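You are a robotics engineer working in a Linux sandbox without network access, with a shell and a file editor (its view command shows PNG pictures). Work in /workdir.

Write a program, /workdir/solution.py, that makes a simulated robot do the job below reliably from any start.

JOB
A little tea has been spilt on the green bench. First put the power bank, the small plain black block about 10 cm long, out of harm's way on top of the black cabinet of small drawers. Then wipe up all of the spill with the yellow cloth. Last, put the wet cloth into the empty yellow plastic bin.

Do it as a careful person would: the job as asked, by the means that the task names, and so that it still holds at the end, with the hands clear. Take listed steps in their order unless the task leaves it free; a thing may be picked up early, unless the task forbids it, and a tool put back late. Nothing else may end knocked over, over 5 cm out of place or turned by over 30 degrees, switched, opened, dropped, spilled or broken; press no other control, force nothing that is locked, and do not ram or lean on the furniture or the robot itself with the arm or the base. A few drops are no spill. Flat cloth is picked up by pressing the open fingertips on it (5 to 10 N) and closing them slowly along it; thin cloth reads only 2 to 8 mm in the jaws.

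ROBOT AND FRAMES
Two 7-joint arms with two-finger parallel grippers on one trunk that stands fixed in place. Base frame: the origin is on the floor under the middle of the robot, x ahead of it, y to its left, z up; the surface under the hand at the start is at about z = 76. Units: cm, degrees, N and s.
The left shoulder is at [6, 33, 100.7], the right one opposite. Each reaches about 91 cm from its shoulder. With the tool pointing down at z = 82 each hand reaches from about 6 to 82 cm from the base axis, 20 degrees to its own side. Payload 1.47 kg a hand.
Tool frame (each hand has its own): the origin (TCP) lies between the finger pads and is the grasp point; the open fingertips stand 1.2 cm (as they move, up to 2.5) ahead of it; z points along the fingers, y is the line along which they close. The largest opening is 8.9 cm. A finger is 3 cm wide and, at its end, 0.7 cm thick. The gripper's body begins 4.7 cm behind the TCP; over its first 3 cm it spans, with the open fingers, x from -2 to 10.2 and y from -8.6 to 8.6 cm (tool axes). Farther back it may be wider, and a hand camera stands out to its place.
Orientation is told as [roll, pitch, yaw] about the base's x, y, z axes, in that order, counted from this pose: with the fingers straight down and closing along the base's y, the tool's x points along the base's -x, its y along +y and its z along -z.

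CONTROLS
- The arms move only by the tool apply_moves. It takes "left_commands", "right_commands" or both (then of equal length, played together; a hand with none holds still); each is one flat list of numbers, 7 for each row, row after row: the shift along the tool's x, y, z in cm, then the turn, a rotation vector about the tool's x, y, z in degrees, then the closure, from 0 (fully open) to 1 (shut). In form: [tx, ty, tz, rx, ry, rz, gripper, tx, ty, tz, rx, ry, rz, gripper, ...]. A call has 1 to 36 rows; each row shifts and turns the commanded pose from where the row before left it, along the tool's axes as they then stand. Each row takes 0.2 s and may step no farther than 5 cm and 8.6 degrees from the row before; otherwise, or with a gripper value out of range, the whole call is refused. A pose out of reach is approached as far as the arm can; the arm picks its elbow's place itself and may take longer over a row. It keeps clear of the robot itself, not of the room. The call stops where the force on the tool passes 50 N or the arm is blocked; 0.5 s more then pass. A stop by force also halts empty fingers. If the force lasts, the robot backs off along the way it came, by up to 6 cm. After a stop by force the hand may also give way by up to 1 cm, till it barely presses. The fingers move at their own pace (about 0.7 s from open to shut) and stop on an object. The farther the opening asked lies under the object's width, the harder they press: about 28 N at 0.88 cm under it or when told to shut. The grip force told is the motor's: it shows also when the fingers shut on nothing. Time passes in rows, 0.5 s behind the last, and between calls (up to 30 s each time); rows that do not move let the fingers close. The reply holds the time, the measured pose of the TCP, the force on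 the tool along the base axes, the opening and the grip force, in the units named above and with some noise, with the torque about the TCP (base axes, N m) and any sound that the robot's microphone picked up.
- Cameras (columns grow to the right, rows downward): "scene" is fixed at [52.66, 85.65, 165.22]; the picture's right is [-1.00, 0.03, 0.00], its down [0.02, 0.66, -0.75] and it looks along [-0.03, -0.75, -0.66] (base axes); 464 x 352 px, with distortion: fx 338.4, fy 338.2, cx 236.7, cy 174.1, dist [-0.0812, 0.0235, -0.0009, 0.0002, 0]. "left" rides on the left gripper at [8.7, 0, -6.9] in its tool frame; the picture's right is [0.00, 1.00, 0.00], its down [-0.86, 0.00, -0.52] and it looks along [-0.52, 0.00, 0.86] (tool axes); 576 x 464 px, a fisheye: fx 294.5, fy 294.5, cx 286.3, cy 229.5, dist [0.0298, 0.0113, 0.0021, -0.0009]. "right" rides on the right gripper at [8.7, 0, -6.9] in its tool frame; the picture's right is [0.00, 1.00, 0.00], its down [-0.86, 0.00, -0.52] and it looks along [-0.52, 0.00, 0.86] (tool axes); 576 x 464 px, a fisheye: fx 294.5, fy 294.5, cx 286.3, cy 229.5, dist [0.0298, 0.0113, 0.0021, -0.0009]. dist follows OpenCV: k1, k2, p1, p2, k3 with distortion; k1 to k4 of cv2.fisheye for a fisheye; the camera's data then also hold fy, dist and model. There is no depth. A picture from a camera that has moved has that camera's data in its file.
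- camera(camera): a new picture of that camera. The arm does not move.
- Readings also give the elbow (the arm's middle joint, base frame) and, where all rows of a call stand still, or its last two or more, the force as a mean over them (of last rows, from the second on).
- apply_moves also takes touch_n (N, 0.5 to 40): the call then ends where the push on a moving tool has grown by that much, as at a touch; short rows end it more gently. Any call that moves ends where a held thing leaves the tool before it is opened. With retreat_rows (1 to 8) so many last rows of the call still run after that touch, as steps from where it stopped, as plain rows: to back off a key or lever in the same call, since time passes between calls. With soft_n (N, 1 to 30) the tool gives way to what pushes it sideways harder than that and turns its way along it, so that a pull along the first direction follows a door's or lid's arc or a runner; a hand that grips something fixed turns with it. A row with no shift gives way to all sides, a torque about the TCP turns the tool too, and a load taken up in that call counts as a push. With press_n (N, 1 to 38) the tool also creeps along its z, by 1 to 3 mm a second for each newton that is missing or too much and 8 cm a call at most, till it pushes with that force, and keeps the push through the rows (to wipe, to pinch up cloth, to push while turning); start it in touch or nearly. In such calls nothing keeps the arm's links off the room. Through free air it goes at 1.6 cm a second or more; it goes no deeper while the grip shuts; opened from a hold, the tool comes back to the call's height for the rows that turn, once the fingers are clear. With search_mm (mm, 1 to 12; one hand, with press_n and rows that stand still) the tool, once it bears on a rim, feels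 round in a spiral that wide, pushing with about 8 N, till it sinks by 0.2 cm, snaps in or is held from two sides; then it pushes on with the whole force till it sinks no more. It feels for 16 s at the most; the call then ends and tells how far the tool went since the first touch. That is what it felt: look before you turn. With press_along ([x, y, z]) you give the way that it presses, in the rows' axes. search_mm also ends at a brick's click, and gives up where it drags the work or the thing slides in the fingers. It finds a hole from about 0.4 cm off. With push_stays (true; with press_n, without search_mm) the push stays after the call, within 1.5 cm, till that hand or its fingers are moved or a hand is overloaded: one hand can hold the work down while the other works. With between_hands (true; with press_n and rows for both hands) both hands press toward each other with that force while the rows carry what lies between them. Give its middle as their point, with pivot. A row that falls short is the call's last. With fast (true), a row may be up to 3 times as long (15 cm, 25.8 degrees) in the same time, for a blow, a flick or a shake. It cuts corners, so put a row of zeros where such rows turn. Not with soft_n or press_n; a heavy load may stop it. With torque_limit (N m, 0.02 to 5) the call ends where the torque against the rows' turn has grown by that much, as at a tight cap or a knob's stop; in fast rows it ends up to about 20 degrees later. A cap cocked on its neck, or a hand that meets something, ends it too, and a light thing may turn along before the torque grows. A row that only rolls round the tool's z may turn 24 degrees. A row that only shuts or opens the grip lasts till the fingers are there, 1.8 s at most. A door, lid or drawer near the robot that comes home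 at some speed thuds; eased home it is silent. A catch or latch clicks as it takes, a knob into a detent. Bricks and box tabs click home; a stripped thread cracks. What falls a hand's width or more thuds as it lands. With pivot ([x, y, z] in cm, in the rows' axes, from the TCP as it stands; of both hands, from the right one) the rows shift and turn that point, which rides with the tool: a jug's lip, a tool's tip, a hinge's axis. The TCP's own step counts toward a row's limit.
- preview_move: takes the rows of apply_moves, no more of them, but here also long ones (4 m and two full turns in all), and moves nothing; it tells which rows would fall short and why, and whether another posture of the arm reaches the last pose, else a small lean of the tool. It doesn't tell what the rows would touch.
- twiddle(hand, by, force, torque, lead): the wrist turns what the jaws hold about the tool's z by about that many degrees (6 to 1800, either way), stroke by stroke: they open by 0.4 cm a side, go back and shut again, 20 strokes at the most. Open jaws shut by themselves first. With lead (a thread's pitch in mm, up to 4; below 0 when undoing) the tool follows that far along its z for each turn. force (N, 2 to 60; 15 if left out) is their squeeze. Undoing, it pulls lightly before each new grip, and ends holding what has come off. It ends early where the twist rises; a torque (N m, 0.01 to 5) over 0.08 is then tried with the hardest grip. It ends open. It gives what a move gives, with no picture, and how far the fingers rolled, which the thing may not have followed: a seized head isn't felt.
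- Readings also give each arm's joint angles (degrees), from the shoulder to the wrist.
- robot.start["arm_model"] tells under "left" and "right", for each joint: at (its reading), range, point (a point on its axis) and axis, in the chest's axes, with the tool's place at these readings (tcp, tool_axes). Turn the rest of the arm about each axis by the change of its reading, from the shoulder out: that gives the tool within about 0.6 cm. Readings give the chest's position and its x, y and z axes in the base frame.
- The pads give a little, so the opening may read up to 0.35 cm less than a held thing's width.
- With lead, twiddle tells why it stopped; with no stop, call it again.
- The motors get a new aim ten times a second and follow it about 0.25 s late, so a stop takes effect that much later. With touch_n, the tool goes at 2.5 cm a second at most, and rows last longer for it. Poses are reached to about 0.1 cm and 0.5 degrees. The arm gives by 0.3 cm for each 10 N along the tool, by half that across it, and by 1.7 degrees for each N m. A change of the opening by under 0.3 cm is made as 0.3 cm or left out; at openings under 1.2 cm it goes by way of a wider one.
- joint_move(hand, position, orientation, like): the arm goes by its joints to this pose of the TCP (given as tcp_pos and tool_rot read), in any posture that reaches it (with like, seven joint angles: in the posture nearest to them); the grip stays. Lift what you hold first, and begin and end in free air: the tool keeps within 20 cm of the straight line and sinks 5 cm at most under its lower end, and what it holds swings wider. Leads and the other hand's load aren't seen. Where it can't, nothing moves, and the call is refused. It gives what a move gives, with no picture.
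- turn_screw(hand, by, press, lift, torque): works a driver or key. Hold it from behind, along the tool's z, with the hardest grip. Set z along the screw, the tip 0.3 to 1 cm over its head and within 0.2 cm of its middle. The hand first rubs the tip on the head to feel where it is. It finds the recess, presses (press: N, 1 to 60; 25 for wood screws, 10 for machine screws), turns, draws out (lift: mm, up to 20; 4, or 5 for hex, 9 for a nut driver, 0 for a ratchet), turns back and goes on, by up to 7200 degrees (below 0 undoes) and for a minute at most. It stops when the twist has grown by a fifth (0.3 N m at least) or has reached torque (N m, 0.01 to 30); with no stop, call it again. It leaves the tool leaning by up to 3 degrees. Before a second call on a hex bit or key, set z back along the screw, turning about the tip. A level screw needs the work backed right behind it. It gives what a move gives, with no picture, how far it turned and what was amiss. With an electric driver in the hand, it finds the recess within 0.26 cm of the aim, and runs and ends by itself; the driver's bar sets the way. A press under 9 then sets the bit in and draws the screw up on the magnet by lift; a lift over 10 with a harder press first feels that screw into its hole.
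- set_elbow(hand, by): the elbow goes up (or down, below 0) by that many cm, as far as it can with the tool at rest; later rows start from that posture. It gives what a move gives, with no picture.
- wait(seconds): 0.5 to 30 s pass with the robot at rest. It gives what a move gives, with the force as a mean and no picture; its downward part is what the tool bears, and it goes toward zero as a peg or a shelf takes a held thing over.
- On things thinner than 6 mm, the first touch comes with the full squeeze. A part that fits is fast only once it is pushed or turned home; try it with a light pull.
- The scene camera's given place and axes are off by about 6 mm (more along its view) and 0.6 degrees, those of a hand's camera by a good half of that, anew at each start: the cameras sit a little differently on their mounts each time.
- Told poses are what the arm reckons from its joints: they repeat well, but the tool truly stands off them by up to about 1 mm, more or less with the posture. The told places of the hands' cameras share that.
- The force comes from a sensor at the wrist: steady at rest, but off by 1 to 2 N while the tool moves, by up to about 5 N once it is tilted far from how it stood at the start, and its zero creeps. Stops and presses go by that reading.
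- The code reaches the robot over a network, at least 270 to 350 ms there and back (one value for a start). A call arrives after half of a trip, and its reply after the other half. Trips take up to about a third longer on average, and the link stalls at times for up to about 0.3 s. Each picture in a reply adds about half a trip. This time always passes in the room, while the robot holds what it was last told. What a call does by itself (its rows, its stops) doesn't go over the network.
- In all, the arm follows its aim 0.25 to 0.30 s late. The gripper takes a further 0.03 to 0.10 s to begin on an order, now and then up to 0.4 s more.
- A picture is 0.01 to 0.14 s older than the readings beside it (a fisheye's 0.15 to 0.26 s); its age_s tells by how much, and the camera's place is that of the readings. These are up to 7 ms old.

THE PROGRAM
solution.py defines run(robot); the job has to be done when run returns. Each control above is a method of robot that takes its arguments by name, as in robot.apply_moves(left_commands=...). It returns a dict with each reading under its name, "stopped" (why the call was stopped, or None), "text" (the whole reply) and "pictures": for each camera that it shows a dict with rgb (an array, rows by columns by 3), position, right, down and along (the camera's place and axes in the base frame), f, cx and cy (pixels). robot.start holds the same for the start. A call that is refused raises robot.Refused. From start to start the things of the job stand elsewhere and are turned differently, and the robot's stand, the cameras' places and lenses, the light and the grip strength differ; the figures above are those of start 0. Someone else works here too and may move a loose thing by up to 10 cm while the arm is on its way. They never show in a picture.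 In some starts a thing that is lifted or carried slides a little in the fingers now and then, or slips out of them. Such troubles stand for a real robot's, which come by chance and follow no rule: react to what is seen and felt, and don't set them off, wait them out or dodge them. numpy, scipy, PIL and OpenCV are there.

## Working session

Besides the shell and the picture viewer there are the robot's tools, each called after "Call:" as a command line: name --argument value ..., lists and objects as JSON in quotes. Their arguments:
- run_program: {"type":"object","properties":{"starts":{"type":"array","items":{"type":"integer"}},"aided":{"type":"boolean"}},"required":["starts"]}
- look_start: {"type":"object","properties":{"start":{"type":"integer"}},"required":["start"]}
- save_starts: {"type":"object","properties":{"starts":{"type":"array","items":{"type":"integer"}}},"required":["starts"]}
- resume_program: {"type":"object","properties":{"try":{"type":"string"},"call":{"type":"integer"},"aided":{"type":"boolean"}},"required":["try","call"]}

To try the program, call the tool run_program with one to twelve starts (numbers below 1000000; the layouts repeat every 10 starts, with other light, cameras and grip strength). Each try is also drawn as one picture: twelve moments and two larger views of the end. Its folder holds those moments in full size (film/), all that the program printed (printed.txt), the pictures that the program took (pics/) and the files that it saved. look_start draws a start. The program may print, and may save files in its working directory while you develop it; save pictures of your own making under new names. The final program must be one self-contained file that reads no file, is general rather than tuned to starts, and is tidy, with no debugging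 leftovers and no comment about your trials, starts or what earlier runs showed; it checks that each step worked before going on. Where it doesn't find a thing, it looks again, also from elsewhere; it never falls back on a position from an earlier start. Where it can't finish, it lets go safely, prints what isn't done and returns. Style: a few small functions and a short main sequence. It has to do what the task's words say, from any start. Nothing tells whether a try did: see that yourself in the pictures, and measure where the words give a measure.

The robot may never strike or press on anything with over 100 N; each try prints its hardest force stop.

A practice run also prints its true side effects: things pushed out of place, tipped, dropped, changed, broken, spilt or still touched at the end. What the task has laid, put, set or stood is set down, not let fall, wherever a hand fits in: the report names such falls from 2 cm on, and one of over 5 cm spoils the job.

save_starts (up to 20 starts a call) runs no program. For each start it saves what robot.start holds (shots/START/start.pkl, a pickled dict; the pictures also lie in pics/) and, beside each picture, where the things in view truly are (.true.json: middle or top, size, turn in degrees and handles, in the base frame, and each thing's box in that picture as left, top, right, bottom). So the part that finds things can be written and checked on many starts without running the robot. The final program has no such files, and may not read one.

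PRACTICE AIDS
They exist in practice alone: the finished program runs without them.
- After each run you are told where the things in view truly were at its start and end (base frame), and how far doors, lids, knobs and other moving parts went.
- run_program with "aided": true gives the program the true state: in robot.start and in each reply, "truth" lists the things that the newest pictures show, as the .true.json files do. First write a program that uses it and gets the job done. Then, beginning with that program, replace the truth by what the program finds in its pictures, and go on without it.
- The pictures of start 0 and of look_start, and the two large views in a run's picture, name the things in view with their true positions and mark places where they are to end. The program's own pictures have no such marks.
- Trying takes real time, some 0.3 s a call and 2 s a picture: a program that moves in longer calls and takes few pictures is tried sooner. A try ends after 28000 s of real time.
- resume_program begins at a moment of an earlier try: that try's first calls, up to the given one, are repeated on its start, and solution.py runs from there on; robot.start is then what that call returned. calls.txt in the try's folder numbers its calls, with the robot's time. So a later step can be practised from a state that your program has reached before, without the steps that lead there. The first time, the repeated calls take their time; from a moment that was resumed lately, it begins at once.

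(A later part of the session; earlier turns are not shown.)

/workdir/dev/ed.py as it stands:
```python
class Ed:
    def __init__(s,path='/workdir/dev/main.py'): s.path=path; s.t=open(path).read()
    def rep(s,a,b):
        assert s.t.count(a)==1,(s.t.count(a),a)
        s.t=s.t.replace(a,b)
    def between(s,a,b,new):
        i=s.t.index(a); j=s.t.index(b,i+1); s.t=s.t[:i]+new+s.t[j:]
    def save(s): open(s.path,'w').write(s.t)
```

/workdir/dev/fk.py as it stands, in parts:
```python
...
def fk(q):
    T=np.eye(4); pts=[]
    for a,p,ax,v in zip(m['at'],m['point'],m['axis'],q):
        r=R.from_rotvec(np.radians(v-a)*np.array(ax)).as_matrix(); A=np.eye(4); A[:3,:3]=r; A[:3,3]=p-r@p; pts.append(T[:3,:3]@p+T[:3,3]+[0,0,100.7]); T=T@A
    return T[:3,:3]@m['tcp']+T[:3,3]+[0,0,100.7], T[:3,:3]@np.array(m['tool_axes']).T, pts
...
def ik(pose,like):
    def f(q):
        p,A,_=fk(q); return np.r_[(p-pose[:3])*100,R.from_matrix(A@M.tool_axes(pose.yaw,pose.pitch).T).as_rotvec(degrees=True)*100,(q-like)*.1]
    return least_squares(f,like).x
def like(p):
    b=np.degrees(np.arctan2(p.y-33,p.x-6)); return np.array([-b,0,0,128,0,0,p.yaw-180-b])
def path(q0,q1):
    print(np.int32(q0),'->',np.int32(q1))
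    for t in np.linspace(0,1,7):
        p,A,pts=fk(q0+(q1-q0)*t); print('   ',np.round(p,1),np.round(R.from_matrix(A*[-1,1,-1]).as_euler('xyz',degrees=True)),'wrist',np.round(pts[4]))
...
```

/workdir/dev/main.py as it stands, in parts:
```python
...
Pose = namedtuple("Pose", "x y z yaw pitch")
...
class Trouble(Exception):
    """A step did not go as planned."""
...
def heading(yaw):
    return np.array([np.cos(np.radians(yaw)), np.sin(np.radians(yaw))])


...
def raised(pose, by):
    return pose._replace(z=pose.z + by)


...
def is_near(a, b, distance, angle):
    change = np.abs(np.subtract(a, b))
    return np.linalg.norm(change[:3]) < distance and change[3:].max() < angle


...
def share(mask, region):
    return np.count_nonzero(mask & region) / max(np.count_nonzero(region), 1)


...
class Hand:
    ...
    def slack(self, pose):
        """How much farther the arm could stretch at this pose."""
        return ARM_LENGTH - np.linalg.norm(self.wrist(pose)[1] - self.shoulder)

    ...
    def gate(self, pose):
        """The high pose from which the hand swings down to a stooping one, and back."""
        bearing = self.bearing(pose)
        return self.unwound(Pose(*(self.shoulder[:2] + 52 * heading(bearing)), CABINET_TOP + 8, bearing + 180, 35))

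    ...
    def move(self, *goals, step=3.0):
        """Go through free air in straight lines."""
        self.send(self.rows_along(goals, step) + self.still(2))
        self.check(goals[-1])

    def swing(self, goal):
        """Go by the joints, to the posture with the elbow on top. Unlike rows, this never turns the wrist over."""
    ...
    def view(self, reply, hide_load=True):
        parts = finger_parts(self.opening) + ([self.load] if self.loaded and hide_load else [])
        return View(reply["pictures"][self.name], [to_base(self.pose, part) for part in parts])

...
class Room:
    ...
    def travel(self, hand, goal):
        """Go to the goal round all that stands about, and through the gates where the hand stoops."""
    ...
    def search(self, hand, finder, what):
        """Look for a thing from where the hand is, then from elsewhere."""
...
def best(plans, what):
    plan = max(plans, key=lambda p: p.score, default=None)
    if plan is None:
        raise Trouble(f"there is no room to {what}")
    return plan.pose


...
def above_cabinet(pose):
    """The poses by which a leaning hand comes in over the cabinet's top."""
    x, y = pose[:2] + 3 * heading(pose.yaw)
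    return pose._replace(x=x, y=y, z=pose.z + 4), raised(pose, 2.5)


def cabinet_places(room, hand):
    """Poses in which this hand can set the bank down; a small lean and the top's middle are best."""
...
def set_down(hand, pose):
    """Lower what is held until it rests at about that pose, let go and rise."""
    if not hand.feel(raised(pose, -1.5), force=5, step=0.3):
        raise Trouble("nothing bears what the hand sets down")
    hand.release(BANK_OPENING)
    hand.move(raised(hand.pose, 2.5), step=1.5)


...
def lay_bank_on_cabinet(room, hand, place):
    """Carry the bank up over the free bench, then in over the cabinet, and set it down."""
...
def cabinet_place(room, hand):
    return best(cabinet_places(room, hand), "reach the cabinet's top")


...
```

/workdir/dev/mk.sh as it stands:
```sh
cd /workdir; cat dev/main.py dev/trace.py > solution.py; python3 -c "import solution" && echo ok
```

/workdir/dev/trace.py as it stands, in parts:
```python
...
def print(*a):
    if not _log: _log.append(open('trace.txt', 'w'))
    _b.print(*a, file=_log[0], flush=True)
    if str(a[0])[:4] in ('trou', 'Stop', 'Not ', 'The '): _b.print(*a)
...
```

```bash
cd /workdir && grep -v "find_bin\|fit_bin" runs/016_start11/trace.txt | cut -c1-170 | sed -n 10,42p
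```

```text
   find_cloth  -> None
   find_spill  -> map(25.36 cm2 at [35.3 14.6])
4 t235 l n7  [36.03, 13.98, 118.08] [-0.3, 20.0, -179.9] o 8.89 F [0.6, 0.5, -0.1] j [140, 57, -142, 115, 34, 91, -2]  
5 camera left 
   find_bank  -> Box(61.94 13.80 170.5 )
   find_cloth  -> None
   find_bank  -> None
   find_cloth  -> None
   find_bank  -> Box(62.59 13.56 171.3 )
   find_cloth  -> None
   find_bank  -> Box(62.73 13.61 172.1 )
   find_cloth  -> Box(34.70 -2.80 90.0 [12.8 12.2  0. ])
   best ["reach the cabinet's top"] -> Pose(82.87 -1.71 108.82 164.8 52.0)
6 t241 l n4  [36.04, 13.98, 118.08] [-0.3, 20.0, -179.9] o 7.8 F [0.4, 0.7, 0.1] j [140, 57, -142, 115, 34, 91, -2]  
7 t243 l n7  [49.97, 17.99, 117.95] [0.1, 34.9, -179.9] o 7.8 F [0.6, 0.3, -0.1] j [129, 48, -132, 118, 40, 63, -10]  
8 camera left 
   find_bank  -> Box(62.55 13.65 171.3 )
   best ['take the power bank'] -> Pose(62.04 13.73 78.82 171.3 52.0)
9 t247 l n6  [55.15, 16.02, 114.0] [0.3, 35.3, 161.3] o 7.8 F [0.5, 0.4, 0.1] j [129, 34, -126, 117, 44, 53, -29]  
10 t250 l J [55.15, 16.17, 114.03] [0.1, 35.2, 161.0] o 7.8 F [0.3, 0.5, -0.4] j [18, -17, 0, 120, 0, 41, 0]  
11 t252 l J [62.0, 13.79, 86.84] [-0.3, 52.0, 171.1] o 7.8 F [0.5, 0.3, 0.2] j [49, 25, -26, 136, 12, -29, 7]  
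12 camera left 
   find_bank  -> None
13 t256 l J [55.12, 16.19, 114.02] [0.3, 35.2, 161.2] o 7.8 F [0.4, 0.5, -0.2] j [18, -17, 0, 120, 0, 41, 0]  
14 t259 l n6  [50.05, 17.94, 118.03] [-0.3, 35.0, -179.9] o 7.8 F [0.3, 0.2, -0.2] j [11, -25, 10, 120, -10, 53, 26]  
15 camera left 
   find_bank  -> Box(62.58 13.63 171.3 )
   best ['take the power bank'] -> Pose(62.08 13.71 78.82 171.3 52.0)
16 t262 l n6  [55.18, 16.01, 113.94] [-0.2, 35.1, 160.7] o 7.8 F [0.0, 0.2, 0.0] j [18, -16, 0, 120, 0, 41, 0]  
17 t263 l J [55.17, 16.02, 113.95] [-0.2, 35.1, 160.7] o 7.8 F [0.2, 0.3, -0.1] j [18, -16, 0, 120, 0, 41, 0]  
18 t265 l J [62.1, 13.69, 86.81] [-0.1, 51.7, 171.1] o 7.8 F [0.3, 0.4, -0.1] j [48, 25, -25, 136, 12, -29, 7]  
19 camera left 
   find_bank  -> None
```

```bash
cd /workdir/dev && python3 - <<'E'
from ed import Ed
e=Ed()
e.rep("share(view.seen, shadow) > 0.9 and share(grey, shadow) > 0.68","share(view.seen, shadow) > 0.75 and share(grey, shadow & view.seen) > 0.75")
e.between('''        for _ in range(6):
            thing = self.search''','''        raise Trouble(f"{what} does not stay''','''        pose = None
        for _ in range(6):
            thing = self.search(hand, finder, what)
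            before, pose = pose, best(planner(thing), "take " + what)
            self.travel(hand, raised(pose, 8))
            if before and is_near(before, pose, 2.5, 20):
                return thing, pose
''')
e.save()
E
sh mk.sh
```

```text
ok
```

Call:
resume_program --try "013_start11" --call 108

```text
start 11: the program ran to its end; ended at 487 s after 113 calls; force stops 0; side effects: none; picture: runs/017_start11/film.png
truly, at the start (base frame, cm): power bank middle [48.5, 15.8, 77.1], turned -71.0 degrees; parts cabinet top top [83.5, -2.0, 106.0], turned -90.0 degrees; microfibre cloth middle [34.4, -2.3, 76.3], its own corners [[28.5, 4.0, 76.5], [28.4, -7.6, 76.5], [39.9, -8.5, 76.3], [40.1, 3.2, 76.3]], 100% lying open; parts bin middle [59.2, -15.8, 82.2], turned 170.0 degrees
truly, at the end (base frame, cm): power bank middle [83.6, -2.0, 107.1], turned -15.0 degrees; parts cabinet top top [83.5, -2.0, 106.0], turned -90.0 degrees; microfibre cloth middle [58.5, -16.8, 77.5], its own corners [[55.1, -10.8, 76.8], [56.7, -21.6, 76.7], [62.0, -21.8, 76.7], [61.8, -12.1, 76.7]], 52% lying open; parts bin middle [59.2, -15.8, 82.3], turned 170.0 degrees; tea bottle cap middle [43.3, 60.7, 93.3], turned -162.0 degrees; used blue glove middle [36.7, 47.0, 81.3]; teal scrap pail middle [36.4, 47.4, 81.3], turned -90.0 degrees; tea bottle middle [43.3, 60.7, 85.0], turned -162.0 degrees
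truly, parts that move: third left parts cabinet drawer slides from 0 (shut) to 125 (open) mm: 0 at the start, 0 to 0 on the way, 0 at the end; second left parts cabinet drawer slides from 0 (shut) to 125 (open) mm: 0 at the start, 0 to 0 on the way, 0 at the end; bottom left parts cabinet drawer slides from 0 (shut) to 125 (open) mm: 0 at the start, 0 to 0 on the way, 0 at the end; third second parts cabinet drawer slides from 0 (shut) to 125 (open) mm: 0 at the start, 0 to 0 on the way, 0 at the end; second second parts cabinet drawer slides from 0 (shut) to 125 (open) mm: 0 at the start, 0 to 0 on the way, 0 at the end; bottom second parts cabinet drawer slides from 0 (shut) to 125 (open) mm: 0 at the start, 0 to 0 on the way, 0 at the end; third third parts cabinet drawer slides from 0 (shut) to 125 (open) mm: 0 at the start, 0 to 0 on the way, 0 at the end; second third parts cabinet drawer slides from 0 (shut) to 125 (open) mm: 0 at the start, 0 to 0 on the way, 0 at the end
trouble: the left hand has lost its load
trouble: the left hand has lost its load
The job is done.
```

```bash
cd /workdir && grep -v "find_bin\|fit_bin\|press_n\|find_cloth" runs/017_start11/trace.txt | cut -c1-190 | sed -n 14,125p
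```

```text
   find_bank  -> None
   find_bank  -> Box(62.56 13.57 172.1 )
   find_bank  -> Box(62.71 13.62 172.1 )
   best ["reach the cabinet's top"] -> Pose(82.87 -1.72 108.82 164.8 52.0)
6 t241 l n4  [36.0, 14.01, 118.06] [0.2, 19.7, -179.9] o 7.8 F [0.4, 0.6, 0.1] j [140, 57, -142, 115, 34, 92, -3]  
7 t243 l n7  [49.97, 18.02, 118.02] [0.1, 35.1, 179.9] o 7.8 F [0.3, 0.2, 0.0] j [129, 48, -133, 118, 40, 63, -10]  
8 camera left 
   find_bank  -> Box(62.56 13.59 172.1 )
   best ['take the power bank'] -> Pose(62.05 13.66 78.82 172.1 52.0)
9 t246 l n6  [55.12, 16.02, 113.97] [-0.2, 35.1, 160.9] o 7.8 F [0.4, 0.2, 0.2] j [129, 34, -125, 117, 43, 53, -29]  
10 t250 l J [55.14, 16.09, 113.96] [0.1, 34.9, 161.1] o 7.8 F [0.5, 0.6, 0.2] j [19, -16, 0, 120, 0, 41, 0]  
11 t252 l J [62.03, 13.65, 86.82] [0.2, 51.8, 172.0] o 7.8 F [0.2, 0.2, 0.1] j [46, 25, -21, 136, 17, -29, 3]  
12 camera left 
   find_bank  -> Box(62.00 13.81 170.5 )
   best ['take the power bank'] -> Pose(61.49 13.89 78.82 170.5 52.0)
13 t255 l n3  [61.51, 13.85, 86.85] [0.2, 52.3, 171.1] o 7.8 F [0.4, -0.1, 0.0] j [45, 24, -20, 137, 15, -31, 4]  
14 t257 l n4  [61.49, 14.03, 82.3] [-0.5, 51.9, 170.0] o 7.8 F [0.4, 0.4, 0.1] j [41, 32, -17, 136, 12, -36, 7]  
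15 t260 l n9 {'touch_n': 6} [61.48, 13.86, 78.84] [0.2, 51.9, 170.6] o 7.8 F [0.3, 0.1, 0.4] j [39, 38, -15, 133, 10, -41, 10]  
16 camera left 
   find_bank  -> None
17 t263 l n7  [61.48, 13.83, 78.86] [0.2, 51.9, 170.6] o 4.99 F [-0.5, 0.2, -0.1] j [39, 38, -15, 133, 11, -41, 10]  
18 t265 l n4  [61.49, 13.84, 78.87] [0.2, 51.9, 170.7] o 4.99 F [0.1, 0.0, 0.0] j [39, 38, -15, 133, 11, -41, 10]  
19 t267 l n6  [61.42, 13.83, 83.76] [0.2, 51.8, 170.7] o 4.99 F [0.1, 0.2, -1.6] j [41, 29, -17, 136, 13, -35, 6]  
20 t268 l J [62.61, 12.78, 86.94] [0.3, 51.5, 170.2] o 0.0 F [2.0, -0.3, 5.8] j [43, 25, -18, 134, 15, -28, 2] the held thing left the tool; the comman 
trouble: the left hand has lost its load
21 t270 l n4 {'touch_n': 10} [62.27, 12.95, 87.17] [-0.1, 50.1, 170.3] o 0.0 F [0.2, 0.2, -0.2] j [45, 23, -20, 134, 17, -26, 1]  
   best ["reach the cabinet's top"] -> Pose(82.87 -1.72 108.82 164.8 52.0)
22 t272 l n4  [62.27, 12.95, 87.16] [-0.1, 50.1, 170.3] o 7.75 F [0.0, 0.1, -0.2] j [45, 23, -20, 134, 17, -26, 1]  
23 t274 l J [54.95, 15.56, 114.0] [0.0, 34.8, 160.6] o 7.75 F [0.3, 0.2, -0.6] j [19, -16, 0, 120, 0, 41, 0]  
24 t276 l n6  [50.06, 18.06, 117.97] [-0.3, 35.1, 179.6] o 7.75 F [0.6, 0.2, -0.2] j [11, -26, 9, 120, -10, 52, 25]  
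25 camera left 
   find_bank  -> Box(62.69 13.14 168.2 )
   best ['take the power bank'] -> Pose(62.19 13.25 78.82 168.2 52.0)
26 t280 l n6  [55.08, 15.74, 114.0] [0.3, 35.2, 160.8] o 7.75 F [0.2, 0.0, -0.2] j [19, -16, 0, 120, 0, 41, 0]  
27 t281 l J [55.06, 15.74, 114.01] [0.3, 35.2, 160.8] o 7.75 F [0.1, 0.2, -0.3] j [19, -17, 0, 120, 0, 41, 0]  
28 t283 l J [62.14, 13.29, 86.81] [0.0, 52.0, 168.4] o 7.75 F [-0.5, 0.5, -0.4] j [41, 24, -18, 136, 10, -30, 5]  
29 camera left 
   find_bank  -> Box(62.01 13.32 -9.5 )
   best ['take the power bank'] -> Pose(61.51 13.40 78.82 170.5 52.0)
30 t286 l n3  [61.55, 13.38, 86.8] [0.1, 51.9, 170.4] o 7.75 F [0.0, 0.1, -0.3] j [45, 24, -20, 137, 15, -30, 3]  
31 t288 l n4  [61.48, 13.4, 82.37] [0.1, 51.9, 170.4] o 7.75 F [0.3, 0.1, 0.0] j [41, 32, -17, 135, 12, -36, 7]  
32 t291 l n10 {'touch_n': 6} [61.57, 13.42, 78.87] [0.0, 52.3, 170.9] o 7.75 F [0.0, 0.1, -0.1] j [40, 39, -15, 133, 13, -41, 9]  
33 camera left 
   find_bank  -> None
34 t294 l n7  [61.55, 13.33, 78.9] [-0.2, 52.3, 170.8] o 4.99 F [0.3, -0.7, 0.4] j [40, 39, -15, 133, 13, -41, 9]  
35 t296 l n4  [61.56, 13.36, 78.9] [-0.2, 52.3, 170.8] o 4.99 F [-1.0, -0.4, 0.2] j [40, 39, -15, 133, 13, -41, 9]  
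36 t298 l n6  [61.59, 13.36, 83.81] [-0.2, 52.1, 170.3] o 4.99 F [0.3, 0.1, -1.7] j [42, 29, -17, 136, 14, -35, 6]  
37 t300 l J [62.93, 11.07, 93.58] [0.4, 46.1, 167.1] o 0.0 F [0.6, 1.4, 0.6] j [57, 15, -33, 130, 17, -8, -2] the held thing left the tool; the comman ['heard: thud']
trouble: the left hand has lost its load
38 t302 l n4 {'touch_n': 10} [62.74, 10.73, 94.28] [-0.4, 45.9, 166.6] o 0.0 F [0.1, 0.2, 0.1] j [64, 15, -40, 130, 18, -6, -2]  
   best ["reach the cabinet's top"] -> Pose(82.87 -1.72 108.82 164.8 52.0)
39 t304 l n4  [62.74, 10.73, 94.27] [-0.4, 45.9, 166.6] o 7.85 F [0.1, 0.1, -0.1] j [64, 15, -40, 130, 18, -6, -2]  
40 t306 l J [54.39, 14.03, 114.01] [0.1, 34.9, 158.5] o 7.85 F [0.1, 0.0, -0.1] j [21, -16, 0, 120, 0, 41, 0]  
41 t308 l n6  [50.02, 17.94, 117.97] [0.0, 35.1, -179.8] o 7.85 F [0.4, 0.2, -0.1] j [12, -25, 9, 120, -10, 52, 26]  
42 camera left 
   find_bank  -> Box(63.89 10.73 174.5 )
   best ['take the power bank'] -> Pose(63.38 10.78 78.82 174.5 52.0)
43 t311 l n6  [54.52, 14.29, 114.0] [-0.1, 35.3, 158.7] o 7.85 F [0.0, 0.3, 0.0] j [21, -17, 0, 120, 0, 41, 0]  
44 t312 l J [54.48, 14.19, 113.99] [-0.1, 35.3, 158.7] o 7.85 F [-0.1, 0.2, 0.0] j [21, -17, 0, 120, 0, 41, 0]  
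45 t314 l J [63.39, 10.76, 86.88] [0.1, 52.2, 174.3] o 7.85 F [0.4, 0.0, -0.1] j [51, 29, -21, 128, 32, -26, -4]  
46 camera left 
   find_bank  -> Box(63.34 11.00 174.5 )
   best ['take the power bank'] -> Pose(62.83 11.05 78.82 174.5 52.0)
47 t317 l n3  [62.81, 11.1, 86.81] [0.1, 51.6, 174.8] o 7.85 F [0.0, 0.2, 0.1] j [52, 28, -22, 129, 33, -26, -4]  
48 t319 l n4  [62.83, 10.99, 82.24] [-0.1, 52.1, 174.3] o 7.85 F [-0.2, 0.2, -0.2] j [46, 35, -16, 128, 28, -32, 1]  
49 t322 l n9 {'touch_n': 6} [62.87, 11.13, 78.81] [-0.1, 52.0, 174.3] o 7.85 F [-0.2, 0.1, 0.2] j [44, 41, -14, 127, 25, -36, 4]  
50 camera left 
   find_bank  -> Box(63.29 10.98 175.3 )
51 t325 l n7  [62.88, 11.14, 78.84] [-0.1, 52.0, 174.3] o 4.99 F [-0.4, 0.4, 0.0] j [44, 41, -14, 127, 25, -36, 4]  
52 t326 l n4  [62.87, 11.13, 78.84] [-0.1, 52.1, 174.3] o 4.99 F [0.1, 0.5, 0.9] j [44, 41, -14, 127, 25, -36, 4]  
53 t328 l n6  [62.86, 11.04, 83.89] [-0.1, 52.0, 174.3] o 4.99 F [-0.2, 0.2, -1.7] j [48, 33, -18, 129, 29, -30, 0]  
54 t332 l J [54.45, 14.26, 114.01] [-0.2, 35.2, 158.5] o 4.99 F [-0.4, 0.5, -1.7] j [20, -17, 0, 120, 0, 41, 0]  
55 t335 l n12  [80.08, -0.83, 112.67] [0.2, 51.8, 165.1] o 4.99 F [-0.5, 0.4, -1.8] j [26, 38, 0, 60, -15, 30, 20]  
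56 t338 l n6 {'touch_n': 5} [82.84, -1.66, 111.36] [0.1, 52.2, 165.0] o 4.99 F [-0.3, 0.3, -1.7] j [25, 49, 0, 45, -14, 34, 18]  
57 t341 l n16 {'touch_n': 5} [82.92, -1.71, 108.86] [-0.1, 52.3, 164.9] o 4.99 F [-0.8, 0.6, 0.1] j [25, 48, -1, 51, -15, 29, 20] the force on the tool changed by as much 
58 t344 l n7  [82.93, -1.73, 108.82] [0.1, 51.8, 165.1] o 7.75 F [-0.2, 0.3, -0.2] j [25, 48, 0, 50, -15, 30, 20]  
59 t345 l n4  [82.92, -1.74, 111.32] [0.1, 51.8, 165.1] o 7.75 F [-0.3, 0.3, -0.4] j [25, 49, 0, 44, -14, 35, 18]  
60 t347 l n5  [79.95, -0.94, 112.85] [0.1, 51.8, 165.1] o 7.75 F [-0.1, 0.2, 0.0] j [26, 38, 0, 60, -15, 30, 20]  
   best ["reach the cabinet's top"] -> Pose(82.87 -1.72 108.82 164.8 52.0)
61 t349 l n3  [79.95, -0.94, 112.84] [0.0, 52.3, 165.0] o 7.75 F [-0.1, 0.4, -0.3] j [26, 38, -1, 61, -16, 29, 21]  
62 camera left 
   outline_on_top  -> 0.8858861
63 t351 r n4  [32.01, -46.03, 120.0] [0.0, 0.0, -90.2] o 8.89 F [-0.2, 0.4, -0.2] j [21, -35, -26, 104, -15, 107, -95]  
64 t357 l n25  [32.33, 46.25, 120.16] [-0.1, -0.2, 89.9] o 7.75 F [-0.4, 0.1, -0.1] j [-12, -29, -8, 104, -4, 104, -111]  
65 t361 r n19  [36.01, -13.98, 118.01] [0.1, 20.1, -179.9] o 8.89 F [0.2, 0.4, -0.1] j [-1, -39, 25, 118, 9, 79, 20]  
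66 camera right 
   best ['take the cloth'] -> Pose(34.40 -1.60 77.60 -90.0 0.0)
67 t367 r n19  [34.33, -1.59, 85.6] [-0.2, 0.0, -89.9] o 8.89 F [0.2, 0.1, -0.1] j [20, 0, 27, 136, 0, 43, -42]  
68 camera right 
   best ['take the cloth'] -> Pose(34.30 -2.80 77.60 -90.0 0.0)
69 t370 r n3  [34.29, -2.76, 85.62] [-0.2, 0.0, -89.9] o 8.89 F [0.1, 0.8, -0.4] j [19, -1, 27, 137, 0, 43, -43]  
70 t372 r n4  [34.29, -2.81, 80.59] [0.3, 0.0, -90.4] o 8.89 F [0.5, 0.6, -0.4] j [20, 6, 26, 140, -5, 33, -38]  
71 t375 r n17 {'touch_n': 4} [34.38, -2.79, 77.63] [0.2, -0.1, -89.9] o 8.89 F [-0.6, -0.2, 2.3] j [21, 11, 24, 140, -10, 29, -35] the force on the tool changed by as much 
74 t390 r n8  [34.38, -2.8, 86.57] [-0.2, 0.0, -89.9] o 1.33 F [0.2, 0.4, -0.2] j [19, -2, 27, 137, 1, 44, -44]  
   best ['wipe'] -> 10 x Pose(33.99 6.88 79.00 15.0 0.0)
75 t395 r n22  [33.98, 6.88, 82.97] [0.0, 0.1, 14.9] o 0.88 F [0.2, 0.4, -0.1] j [20, 17, 36, 123, -14, 43, -129]  
76 t398 r n16 {'touch_n': 3} [34.03, 6.95, 79.2] [0.0, 0.0, 14.9] o 0.88 F [0.1, 0.2, 2.2] j [22, 22, 33, 123, -19, 38, -125] the force on the tool changed by as much 
96 t450 r n7  [33.78, 6.92, 86.72] [-0.2, 0.1, 15.1] o 0.88 F [0.4, 0.4, -0.2] j [11, 14, 46, 121, -14, 49, -129]  
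97 t453 r n10  [47.74, 18.05, 98.9] [-0.2, 0.1, 15.1] o 0.88 F [0.3, 0.4, -0.1] j [33, 46, 37, 51, -26, 88, -133]  
98 camera right 
99 t455 r n6  [39.1, 15.63, 98.92] [0.0, 0.2, 14.9] o 0.88 F [0.3, 0.2, -0.2] j [23, 28, 42, 82, -19, 76, -127]  
100 camera right 
   spill_is_gone  -> True
   best ['reach into the bin'] -> Pose(59.43 -17.09 80.20 -99.9 0.0)
101 t461 r n23  [59.87, -15.23, 98.99] [0.0, 0.0, -99.6] o 0.88 F [0.1, 0.3, 0.0] j [2, 19, 18, 89, -6, 72, -58]  
102 camera right 
   best ['reach into the bin'] -> Pose(58.68 -17.41 80.20 -99.9 0.0)
103 t463 r n4  [58.65, -17.47, 96.23] [0.0, 0.0, -99.8] o 0.88 F [0.0, 0.1, 0.1] j [0, 16, 17, 98, -5, 66, -60]  
104 t472 r n32 {'touch_n': 4} [58.75, -17.39, 79.6] [0.1, 0.0, -99.8] o 0.88 F [0.2, 0.3, 2.1] j [2, 29, 15, 109, -10, 43, -56] the force on the tool changed by as much 
105 t475 r n11  [58.62, -17.39, 79.58] [0.0, 0.0, -100.1] o 3.17 F [0.0, 0.1, 0.9] j [2, 28, 15, 109, -10, 43, -56]  
106 t478 r n13  [58.7, -17.43, 85.55] [0.0, 0.0, -100.1] o 3.2 F [-0.1, -0.1, 0.4] j [1, 23, 16, 106, -8, 51, -57]  
107 t481 r n10  [58.63, -17.45, 97.18] [0.1, 0.0, -99.6] o 3.17 F [-0.2, -0.3, 0.4] j [0, 15, 17, 97, -5, 67, -60]  
```

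```bash
cd /workdir/dev && python3 - <<'E'
from ed import Ed
e=Ed()
e.between('def above_cabinet(','def cabinet_places(','''def drawn_back(pose):
    """The pose from which the leaning hand sees all of what it has set down."""
    return Pose(*(pose[:2] + 3 * heading(pose.yaw)), pose.z + 4.5, pose.yaw, pose.pitch)


''')
e.rep("        if all(hand.slack(p) > 0.3 for p in above_cabinet(pose)):\n","        if hand.slack(raised(pose, 3.5)) > 0.3:\n")
e.between('def lay_bank_on_cabinet(','def cabinet_place(','''def lay_bank_on_cabinet(hand, place):
    """Carry the bank up over the free bench, then low in over the cabinet, and set it down."""
    hand.move(raised(hand.pose, 5), step=1.5)
    hand.swing(hand.gate(hand.pose))
    hand.move(raised(place, 3.5))
    set_down(hand, place)


''')
e.rep("lay_bank_on_cabinet(room, hand, place)\n","lay_bank_on_cabinet(hand, place)\n")
e.rep("above_cabinet(cabinet_place(room, hand))[0]","drawn_back(cabinet_place(room, hand))")
e.rep("CABINET_TOP + 8, bearing","CABINET_TOP + 7.5, bearing")
e.save()
E
sh mk.sh; cat > /tmp/a.py <<'E'
import sys; sys.path.insert(0,'/workdir/dev')
from fk import *
P=M.Pose
for r in (52,58,64,70):
  for z in (84,87):
    a=P(6+r,33,z,180,52); b=P(58,33,113.5,180,35); q0,q1=ik(a,like(a)),ik(b,like(b))
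    ps=[fk(q0+(q1-q0)*t) for t in np.linspace(0,1,11)]
    cam=[p+A@np.array([10.8,0,-6.7]) for p,A,_ in ps]
    print(r,z,'tcp out',np.round([p[0]-a.x for p,_,_ in ps],1),'cam out max %.1f'%max(c[0]-a.x for c in cam if c[2]<107))
E
python3 /tmp/a.py
```

```text
ok
52 84 tcp out [0.  1.8 3.3 4.4 5.2 5.5 5.4 4.8 3.7 2.1 0. ] cam out max 8.0
52 87 tcp out [0.  1.6 2.8 3.8 4.4 4.7 4.6 4.1 3.1 1.8 0. ] cam out max 6.3
58 84 tcp out [ 0.   1.1  1.9  2.3  2.3  2.   1.2  0.  -1.6 -3.6 -6. ] cam out max 4.8
58 87 tcp out [ 0.   0.9  1.5  1.7  1.7  1.3  0.5 -0.6 -2.  -3.8 -6. ] cam out max 4.2
64 84 tcp out [ -0.    0.4   0.5   0.3  -0.4  -1.4  -2.8  -4.6  -6.7  -9.2 -12. ] cam out max 2.7
64 87 tcp out [ -0.    0.2   0.1  -0.3  -1.   -2.1  -3.5  -5.1  -7.1  -9.4 -12. ] cam out max 2.2
70 84 tcp out [ -0.   -0.2  -0.7  -1.7  -3.   -4.7  -6.8  -9.1 -11.8 -14.8 -18. ] cam out max 1.6
70 87 tcp out [ -0.   -0.4  -1.1  -2.2  -3.6  -5.3  -7.3  -9.6 -12.2 -15.  -18. ] cam out max 1.4
```

Call:
run_program --starts '[20,22,24,25,26,28,29]'

```text
start 20: the program ran to its end; ended at 928 s after 400 calls; force stops 0; side effects: none; picture: runs/018_start20/film.png
truly, at the start (base frame, cm): power bank middle [53.7, 35.0, 77.1], turned 107.0 degrees; parts cabinet top top [83.5, 3.0, 106.0], turned -90.0 degrees; microfibre cloth middle [34.4, 2.7, 76.3], its own corners [[28.5, 9.0, 76.5], [28.4, -2.6, 76.5], [39.9, -3.5, 76.3], [40.1, 8.2, 76.3]], 100% lying open; parts bin middle [60.7, -2.5, 82.2], turned 38.0 degrees
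truly, at the end (base frame, cm): power bank middle [83.2, 3.2, 107.1], turned 165.0 degrees; parts cabinet top top [83.5, 3.0, 106.0], turned -90.0 degrees; microfibre cloth middle [33.9, 2.8, 77.0], its own corners [[33.0, 9.1, 76.3], [28.3, -1.1, 76.6], [37.0, -3.1, 76.6], [37.4, 7.1, 76.3]], 58% lying open; parts bin middle [60.7, -2.5, 82.2], turned 38.0 degrees; tea bottle cap middle [43.3, 65.7, 93.3], turned -162.0 degrees; used blue glove middle [36.7, 52.0, 81.3]; teal scrap pail middle [36.4, 52.4, 81.3], turned -90.0 degrees; tea bottle middle [43.3, 65.7, 85.0], turned -162.0 degrees
truly, parts that move: top left parts cabinet drawer slides from 0 (shut) to 125 (open) mm: 0 at the start, 0 to 0 on the way, 0 at the end; top second parts cabinet drawer slides from 0 (shut) to 125 (open) mm: 0 at the start, 0 to 0 on the way, 0 at the end; second left parts cabinet drawer slides from 0 (shut) to 125 (open) mm: 0 at the start, 0 to 0 on the way, 0 at the end; top third parts cabinet drawer slides from 0 (shut) to 125 (open) mm: 0 at the start, 0 to 0 on the way, 0 at the end; second second parts cabinet drawer slides from 0 (shut) to 125 (open) mm: 0 at the start, 0 to 0 on the way, 0 at the end; third left parts cabinet drawer slides from 0 (shut) to 125 (open) mm: 0 at the start, 0 to 0 on the way, 0 at the end; bottom left parts cabinet drawer slides from 0 (shut) to 125 (open) mm: 0 at the start, 0 to 0 on the way, 0 at the end; third second parts cabinet drawer slides from 0 (shut) to 125 (open) mm: 0 at the start, 0 to 0 on the way, 0 at the end
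Stopped: 10 tries were not enough
Not done: wipe up the spill; put the cloth in the bin

start 22: the program ran to its end; ended at 203 s after 86 calls; force stops 0; side effects: none; picture: runs/018_start22/film.png
truly, at the start (base frame, cm): power bank middle [48.2, 19.0, 77.1], turned -92.0 degrees; parts cabinet top top [83.5, -2.0, 106.0], turned -90.0 degrees; microfibre cloth middle [34.4, -2.3, 76.3], its own corners [[28.5, 4.0, 76.5], [28.4, -7.6, 76.5], [39.9, -8.5, 76.3], [40.1, 3.2, 76.3]], 100% lying open; parts bin middle [56.9, -16.6, 82.2], turned 1.0 degrees
truly, at the end (base frame, cm): power bank middle [61.1, 25.2, 77.1], turned -170.0 degrees; parts cabinet top top [83.5, -2.0, 106.0], turned -90.0 degrees; microfibre cloth middle [34.4, -2.3, 76.3], its own corners [[28.5, 4.0, 76.5], [28.4, -7.6, 76.5], [39.9, -8.5, 76.3], [40.1, 3.2, 76.3]], 100% lying open; parts bin middle [56.9, -16.6, 82.2], turned 1.0 degrees
truly, parts that move: top left parts cabinet drawer slides from 0 (shut) to 125 (open) mm: 0 at the start, 0 to 0 on the way, 0 at the end; top second parts cabinet drawer slides from 0 (shut) to 125 (open) mm: 0 at the start, 0 to 0 on the way, 0 at the end; second left parts cabinet drawer slides from 0 (shut) to 125 (open) mm: 0 at the start, 0 to 0 on the way, 0 at the end; second second parts cabinet drawer slides from 0 (shut) to 125 (open) mm: 0 at the start, 0 to 0 on the way, 0 at the end; top third parts cabinet drawer slides from 0 (shut) to 125 (open) mm: 0 at the start, 0 to 0 on the way, 0 at the end; third left parts cabinet drawer slides from 0 (shut) to 125 (open) mm: 0 at the start, 0 to 0 on the way, 0 at the end; bottom left parts cabinet drawer slides from 0 (shut) to 125 (open) mm: 0 at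 the start, 0 to 0 on the way, 0 at the end; third second parts cabinet drawer slides from 0 (shut) to 125 (open) mm: 0 at the start, 0 to 0 on the way, 0 at the end
trouble: the power bank is not between the fingers
trouble: the left hand did not get to [ 62.   26.   84.  172.9  -0.2]
trouble: the left hand has lost its load
trouble: there is no room to take the power bank
trouble: there is no room to take the power bank
trouble: there is no room to take the power bank
trouble: there is no room to take the power bank
trouble: there is no room to take the power bank
trouble: there is no room to take the power bank
trouble: there is no room to take the power bank
Stopped: 10 tries were not enough
Not done: put the power bank on the cabinet; wipe up the spill; put the cloth in the bin

start 24: the program ran to its end; ended at 263 s after 103 calls; force stops 0; side effects: none; picture: runs/018_start24/film.png
truly, at the start (base frame, cm): power bank middle [54.6, 20.0, 77.1], turned 43.0 degrees; parts cabinet top top [83.5, -7.0, 106.0], turned -90.0 degrees; microfibre cloth middle [34.4, -7.3, 76.3], its own corners [[28.5, -1.0, 76.5], [28.4, -12.6, 76.5], [39.9, -13.5, 76.3], [40.1, -1.8, 76.3]], 100% lying open; parts bin middle [59.5, -18.1, 82.2], turned -12.0 degrees
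truly, at the end (base frame, cm): power bank middle [83.6, -1.5, 107.1], turned -15.0 degrees; parts cabinet top top [83.5, -7.0, 106.0], turned -90.0 degrees; microfibre cloth middle [59.0, -19.6, 77.5], its own corners [[56.3, -13.1, 77.0], [56.7, -24.1, 76.6], [61.9, -24.3, 76.7], [61.1, -14.9, 76.7]], 53% lying open; parts bin middle [59.5, -18.1, 82.3], turned -12.0 degrees; tea bottle cap middle [43.3, 55.7, 93.3], turned -162.0 degrees; used blue glove middle [36.7, 42.0, 81.3]; tea bottle middle [43.3, 55.7, 85.0], turned -162.0 degrees; teal scrap pail middle [36.4, 42.4, 81.3], turned -90.0 degrees; phone middle [30.6, 54.8, 76.4], turned -102.0 degrees
truly, parts that move: top left parts cabinet drawer slides from 0 (shut) to 125 (open) mm: 0 at the start, 0 to 0 on the way, 0 at the end; top second parts cabinet drawer slides from 0 (shut) to 125 (open) mm: 0 at the start, 0 to 0 on the way, 0 at the end; second left parts cabinet drawer slides from 0 (shut) to 125 (open) mm: 0 at the start, 0 to 0 on the way, 0 at the end; third left parts cabinet drawer slides from 0 (shut) to 125 (open) mm: 0 at the start, 0 to 0 on the way, 0 at the end; bottom left parts cabinet drawer slides from 0 (shut) to 125 (open) mm: 0 at the start, 0 to 0 on the way, 0 at the end; third second parts cabinet drawer slides from 0 (shut) to 125 (open) mm: 0 at the start, 0 to 0 on the way, 0 at the end; second second parts cabinet drawer slides from 0 (shut) to 125 (open) mm: 0 at the start, 0 to 0 on the way, 0 at the end; bottom second parts cabinet drawer slides from 0 (shut) to 125 (open) mm: 0 at the start, 0 to 0 on the way, 0 at the end
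trouble: the left hand has lost its load
The job is done.

start 25: the program ran to its end; ended at 921 s after 400 calls; force stops 0; side effects: none; picture: runs/018_start25/film.png
truly, at the start (base frame, cm): power bank middle [43.7, 31.8, 77.1], turned 6.0 degrees; parts cabinet top top [88.5, 3.0, 106.0], turned -90.0 degrees; microfibre cloth middle [39.4, 2.7, 76.3], its own corners [[33.5, 9.0, 76.5], [33.4, -2.6, 76.5], [44.9, -3.5, 76.3], [45.1, 8.2, 76.3]], 100% lying open; parts bin middle [64.1, -10.3, 82.2], turned -85.0 degrees
truly, at the end (base frame, cm): power bank middle [88.7, 12.3, 107.1], turned -15.0 degrees; parts cabinet top top [88.5, 3.0, 106.0], turned -90.0 degrees; microfibre cloth middle [39.5, 3.0, 77.2], its own corners [[37.0, 8.5, 76.3], [36.6, -0.6, 76.2], [43.3, -1.7, 76.3], [41.5, 7.8, 76.3]], 47% lying open; parts bin middle [64.1, -10.3, 82.2], turned -85.0 degrees; tea bottle cap middle [48.3, 65.7, 93.3], turned -162.0 degrees; used blue glove middle [41.7, 52.0, 81.3]; teal scrap pail middle [41.4, 52.4, 81.3], turned -90.0 degrees; tea bottle middle [48.3, 65.7, 85.0], turned -162.0 degrees
truly, parts that move: top left parts cabinet drawer slides from 0 (shut) to 125 (open) mm: 0 at the start, 0 to 0 on the way, 0 at the end; top second parts cabinet drawer slides from 0 (shut) to 125 (open) mm: 0 at the start, 0 to 0 on the way, 0 at the end; third left parts cabinet drawer slides from 0 (shut) to 125 (open) mm: 0 at the start, 0 to 0 on the way, 0 at the end; bottom left parts cabinet drawer slides from 0 (shut) to 125 (open) mm: 0 at the start, 0 to 0 on the way, 0 at the end; second left parts cabinet drawer slides from 0 (shut) to 125 (open) mm: 0 at the start, 0 to 0 on the way, 0 at the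 end; third second parts cabinet drawer slides from 0 (shut) to 125 (open) mm: 0 at the start, 0 to 0 on the way, 0 at the end; bottom second parts cabinet drawer slides from 0 (shut) to 125 (open) mm: 0 at the start, 0 to 0 on the way, 0 at the end; second second parts cabinet drawer slides from 0 (shut) to 125 (open) mm: 0 at the start, 0 to 0 on the way, 0 at the end
Stopped: 10 tries were not enough
Not done: wipe up the spill; put the cloth in the bin

start 26: the program ran to its end; ended at 171 s after 73 calls; force stops 0; side effects: wiping cloth was laid on the spill, not wiped over it; picture: runs/018_start26/film.png
truly, at the start (base frame, cm): power bank middle [54.8, 26.4, 77.1], turned 41.0 degrees; parts cabinet top top [83.5, -7.0, 106.0], turned -90.0 degrees; microfibre cloth middle [34.4, -7.3, 76.3], its own corners [[28.5, -1.0, 76.5], [28.4, -12.6, 76.5], [39.9, -13.5, 76.3], [40.1, -1.8, 76.3]], 100% lying open; parts bin middle [55.3, 1.8, 82.2], turned -153.0 degrees
truly, at the end (base frame, cm): power bank middle [83.1, -2.8, 107.1], turned -16.0 degrees; parts cabinet top top [83.5, -7.0, 106.0], turned -90.0 degrees; microfibre cloth middle [33.2, -7.4, 76.9], its own corners [[29.7, -1.0, 76.4], [27.9, -12.2, 76.4], [37.8, -12.1, 76.3], [37.9, -3.5, 76.3]], 69% lying open; parts bin middle [55.3, 1.8, 82.2], turned -153.0 degrees; tea bottle cap middle [43.3, 55.7, 93.3], turned -162.0 degrees; tea bottle middle [43.3, 55.7, 85.0], turned -162.0 degrees; used blue glove middle [36.7, 42.0, 81.3]; teal scrap pail middle [36.4, 42.4, 81.3], turned -90.0 degrees; phone middle [30.6, 54.8, 76.4], turned -102.0 degrees
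truly, parts that move: top left parts cabinet drawer slides from 0 (shut) to 125 (open) mm: 0 at the start, 0 to 0 on the way, 0 at the end; top second parts cabinet drawer slides from 0 (shut) to 125 (open) mm: 0 at the start, 0 to 0 on the way, 0 at the end; second left parts cabinet drawer slides from 0 (shut) to 125 (open) mm: 0 at the start, 0 to 0 on the way, 0 at the end; third left parts cabinet drawer slides from 0 (shut) to 125 (open) mm: 0 at the start, 0 to 0 on the way, 0 at the end; bottom left parts cabinet drawer slides from 0 (shut) to 125 (open) mm: 0 at the start, 0 to 0 on the way, 0 at the end; bottom second parts cabinet drawer slides from 0 (shut) to 125 (open) mm: 0 at the start, 0 to 0 on the way, 0 at the end; third second parts cabinet drawer slides from 0 (shut) to 125 (open) mm: 0 at the start, 0 to 0 on the way, 0 at the end; second second parts cabinet drawer slides from 0 (shut) to 125 (open) mm: 0 at the start, 0 to 0 on the way, 0 at the end
trouble: there is no room to wipe
trouble: there is no room to wipe
trouble: there is no room to wipe
trouble: there is no room to wipe
trouble: there is no room to wipe
trouble: there is no room to wipe
trouble: there is no room to wipe
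trouble: there is no room to wipe
trouble: there is no room to wipe
trouble: there is no room to wipe
Stopped: 10 tries were not enough
Not done: wipe up the spill; put the cloth in the bin

start 28: the program ran to its end; ended at 159 s after 64 calls; force stops 0; side effects: none; picture: runs/018_start28/film.png
truly, at the start (base frame, cm): power bank middle [68.6, 24.6, 77.1], turned -30.0 degrees; parts cabinet top top [83.5, -2.0, 106.0], turned -90.0 degrees; microfibre cloth middle [34.4, -2.3, 76.3], its own corners [[28.5, 4.0, 76.5], [28.4, -7.6, 76.5], [39.9, -8.5, 76.3], [40.1, 3.2, 76.3]], 100% lying open; parts bin middle [60.4, -14.5, 82.2], turned -1.0 degrees
truly, at the end (base frame, cm): power bank middle [68.6, 24.6, 77.1], turned -30.0 degrees; parts cabinet top top [83.5, -2.0, 106.0], turned -90.0 degrees; microfibre cloth middle [34.4, -2.3, 76.3], its own corners [[28.5, 4.0, 76.5], [28.4, -7.6, 76.5], [39.9, -8.5, 76.3], [40.1, 3.2, 76.3]], 100% lying open; parts bin middle [60.4, -14.5, 82.2], turned -1.0 degrees; tea bottle cap middle [43.3, 60.7, 93.3], turned -162.0 degrees; used blue glove middle [36.7, 47.0, 81.3]; teal scrap pail middle [36.4, 47.4, 81.3], turned -90.0 degrees; tea bottle middle [43.3, 60.7, 85.0], turned -162.0 degrees
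truly, parts that move: top left parts cabinet drawer slides from 0 (shut) to 125 (open) mm: 0 at the start, 0 to 0 on the way, 0 at the end; top second parts cabinet drawer slides from 0 (shut) to 125 (open) mm: 0 at the start, 0 to 0 on the way, 0 at the end; second left parts cabinet drawer slides from 0 (shut) to 125 (open) mm: 0 at the start, 0 to 0 on the way, 0 at the end; second second parts cabinet drawer slides from 0 (shut) to 125 (open) mm: 0 at the start, 0 to 0 on the way, 0 at the end; top third parts cabinet drawer slides from 0 (shut) to 125 (open) mm: 0 at the start, 0 to 0 on the way, 0 at the end; top right parts cabinet drawer slides from 0 (shut) to 125 (open) mm: 0 at the start, 0 to 0 on the way, 0 at the end; second third parts cabinet drawer slides from 0 (shut) to 125 (open) mm: 0 at the start, 0 to 0 on the way, 0 at the end; second right parts cabinet drawer slides from 0 (shut) to 125 (open) mm: 0 at the start, 0 to 0 on the way, 0 at the end
trouble: there is no room to take the power bank
trouble: there is no room to take the power bank
trouble: there is no room to take the power bank
trouble: there is no room to take the power bank
trouble: there is no room to take the power bank
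trouble: there is no room to take the power bank
trouble: there is no room to take the power bank
trouble: there is no room to take the power bank
trouble: there is no room to take the power bank
trouble: there is no room to take the power bank
Stopped: 10 tries were not enough
Not done: put the power bank on the cabinet; wipe up the spill; put the cloth in the bin

start 29: the program ran to its end; ended at 264 s after 98 calls; force stops 0; side effects: none; picture: runs/018_start29/film.png
truly, at the start (base frame, cm): power bank middle [51.4, 12.2, 77.1], turned 136.0 degrees; parts cabinet top top [83.5, 3.0, 106.0], turned -90.0 degrees; microfibre cloth middle [34.4, 2.7, 76.3], its own corners [[28.5, 9.0, 76.5], [28.4, -2.6, 76.5], [39.9, -3.5, 76.3], [40.1, 8.2, 76.3]], 100% lying open; parts bin middle [59.7, -4.6, 82.2], turned 92.0 degrees
truly, at the end (base frame, cm): power bank middle [83.3, 3.5, 107.1], turned 165.0 degrees; parts cabinet top top [83.5, 3.0, 106.0], turned -90.0 degrees; microfibre cloth middle [58.5, -3.8, 77.8], its own corners [[53.0, -6.2, 76.7], [63.2, -7.6, 76.7], [63.5, 0.0, 76.7], [54.8, -1.1, 76.6]], 45% lying open; parts bin middle [59.7, -4.6, 82.3], turned 92.0 degrees; used blue glove middle [36.7, 52.0, 81.3]; teal scrap pail middle [36.4, 52.4, 81.3], turned -90.0 degrees; earphone cord middle [36.1, 41.2, 76.1]
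truly, parts that move: top left parts cabinet drawer slides from 0 (shut) to 125 (open) mm: 0 at the start, 0 to 0 on the way, 0 at the end; top second parts cabinet drawer slides from 0 (shut) to 125 (open) mm: 0 at the start, 0 to 0 on the way, 0 at the end; second left parts cabinet drawer slides from 0 (shut) to 125 (open) mm: 0 at the start, 0 to 0 on the way, 0 at the end; top third parts cabinet drawer slides from 0 (shut) to 125 (open) mm: 0 at the start, 0 to 0 on the way, 0 at the end; second second parts cabinet drawer slides from 0 (shut) to 125 (open) mm: 0 at the start, 0 to 0 on the way, 0 at the end; third second parts cabinet drawer slides from 0 (shut) to 125 (open) mm: 0 at the start, 0 to 0 on the way, 0 at the end; third left parts cabinet drawer slides from 0 (shut) to 125 (open) mm: 0 at the start, 0 to 0 on the way, 0 at the end; bottom second parts cabinet drawer slides from 0 (shut) to 125 (open) mm: 0 at the start, 0 to 0 on the way, 0 at the end
The job is done.
```

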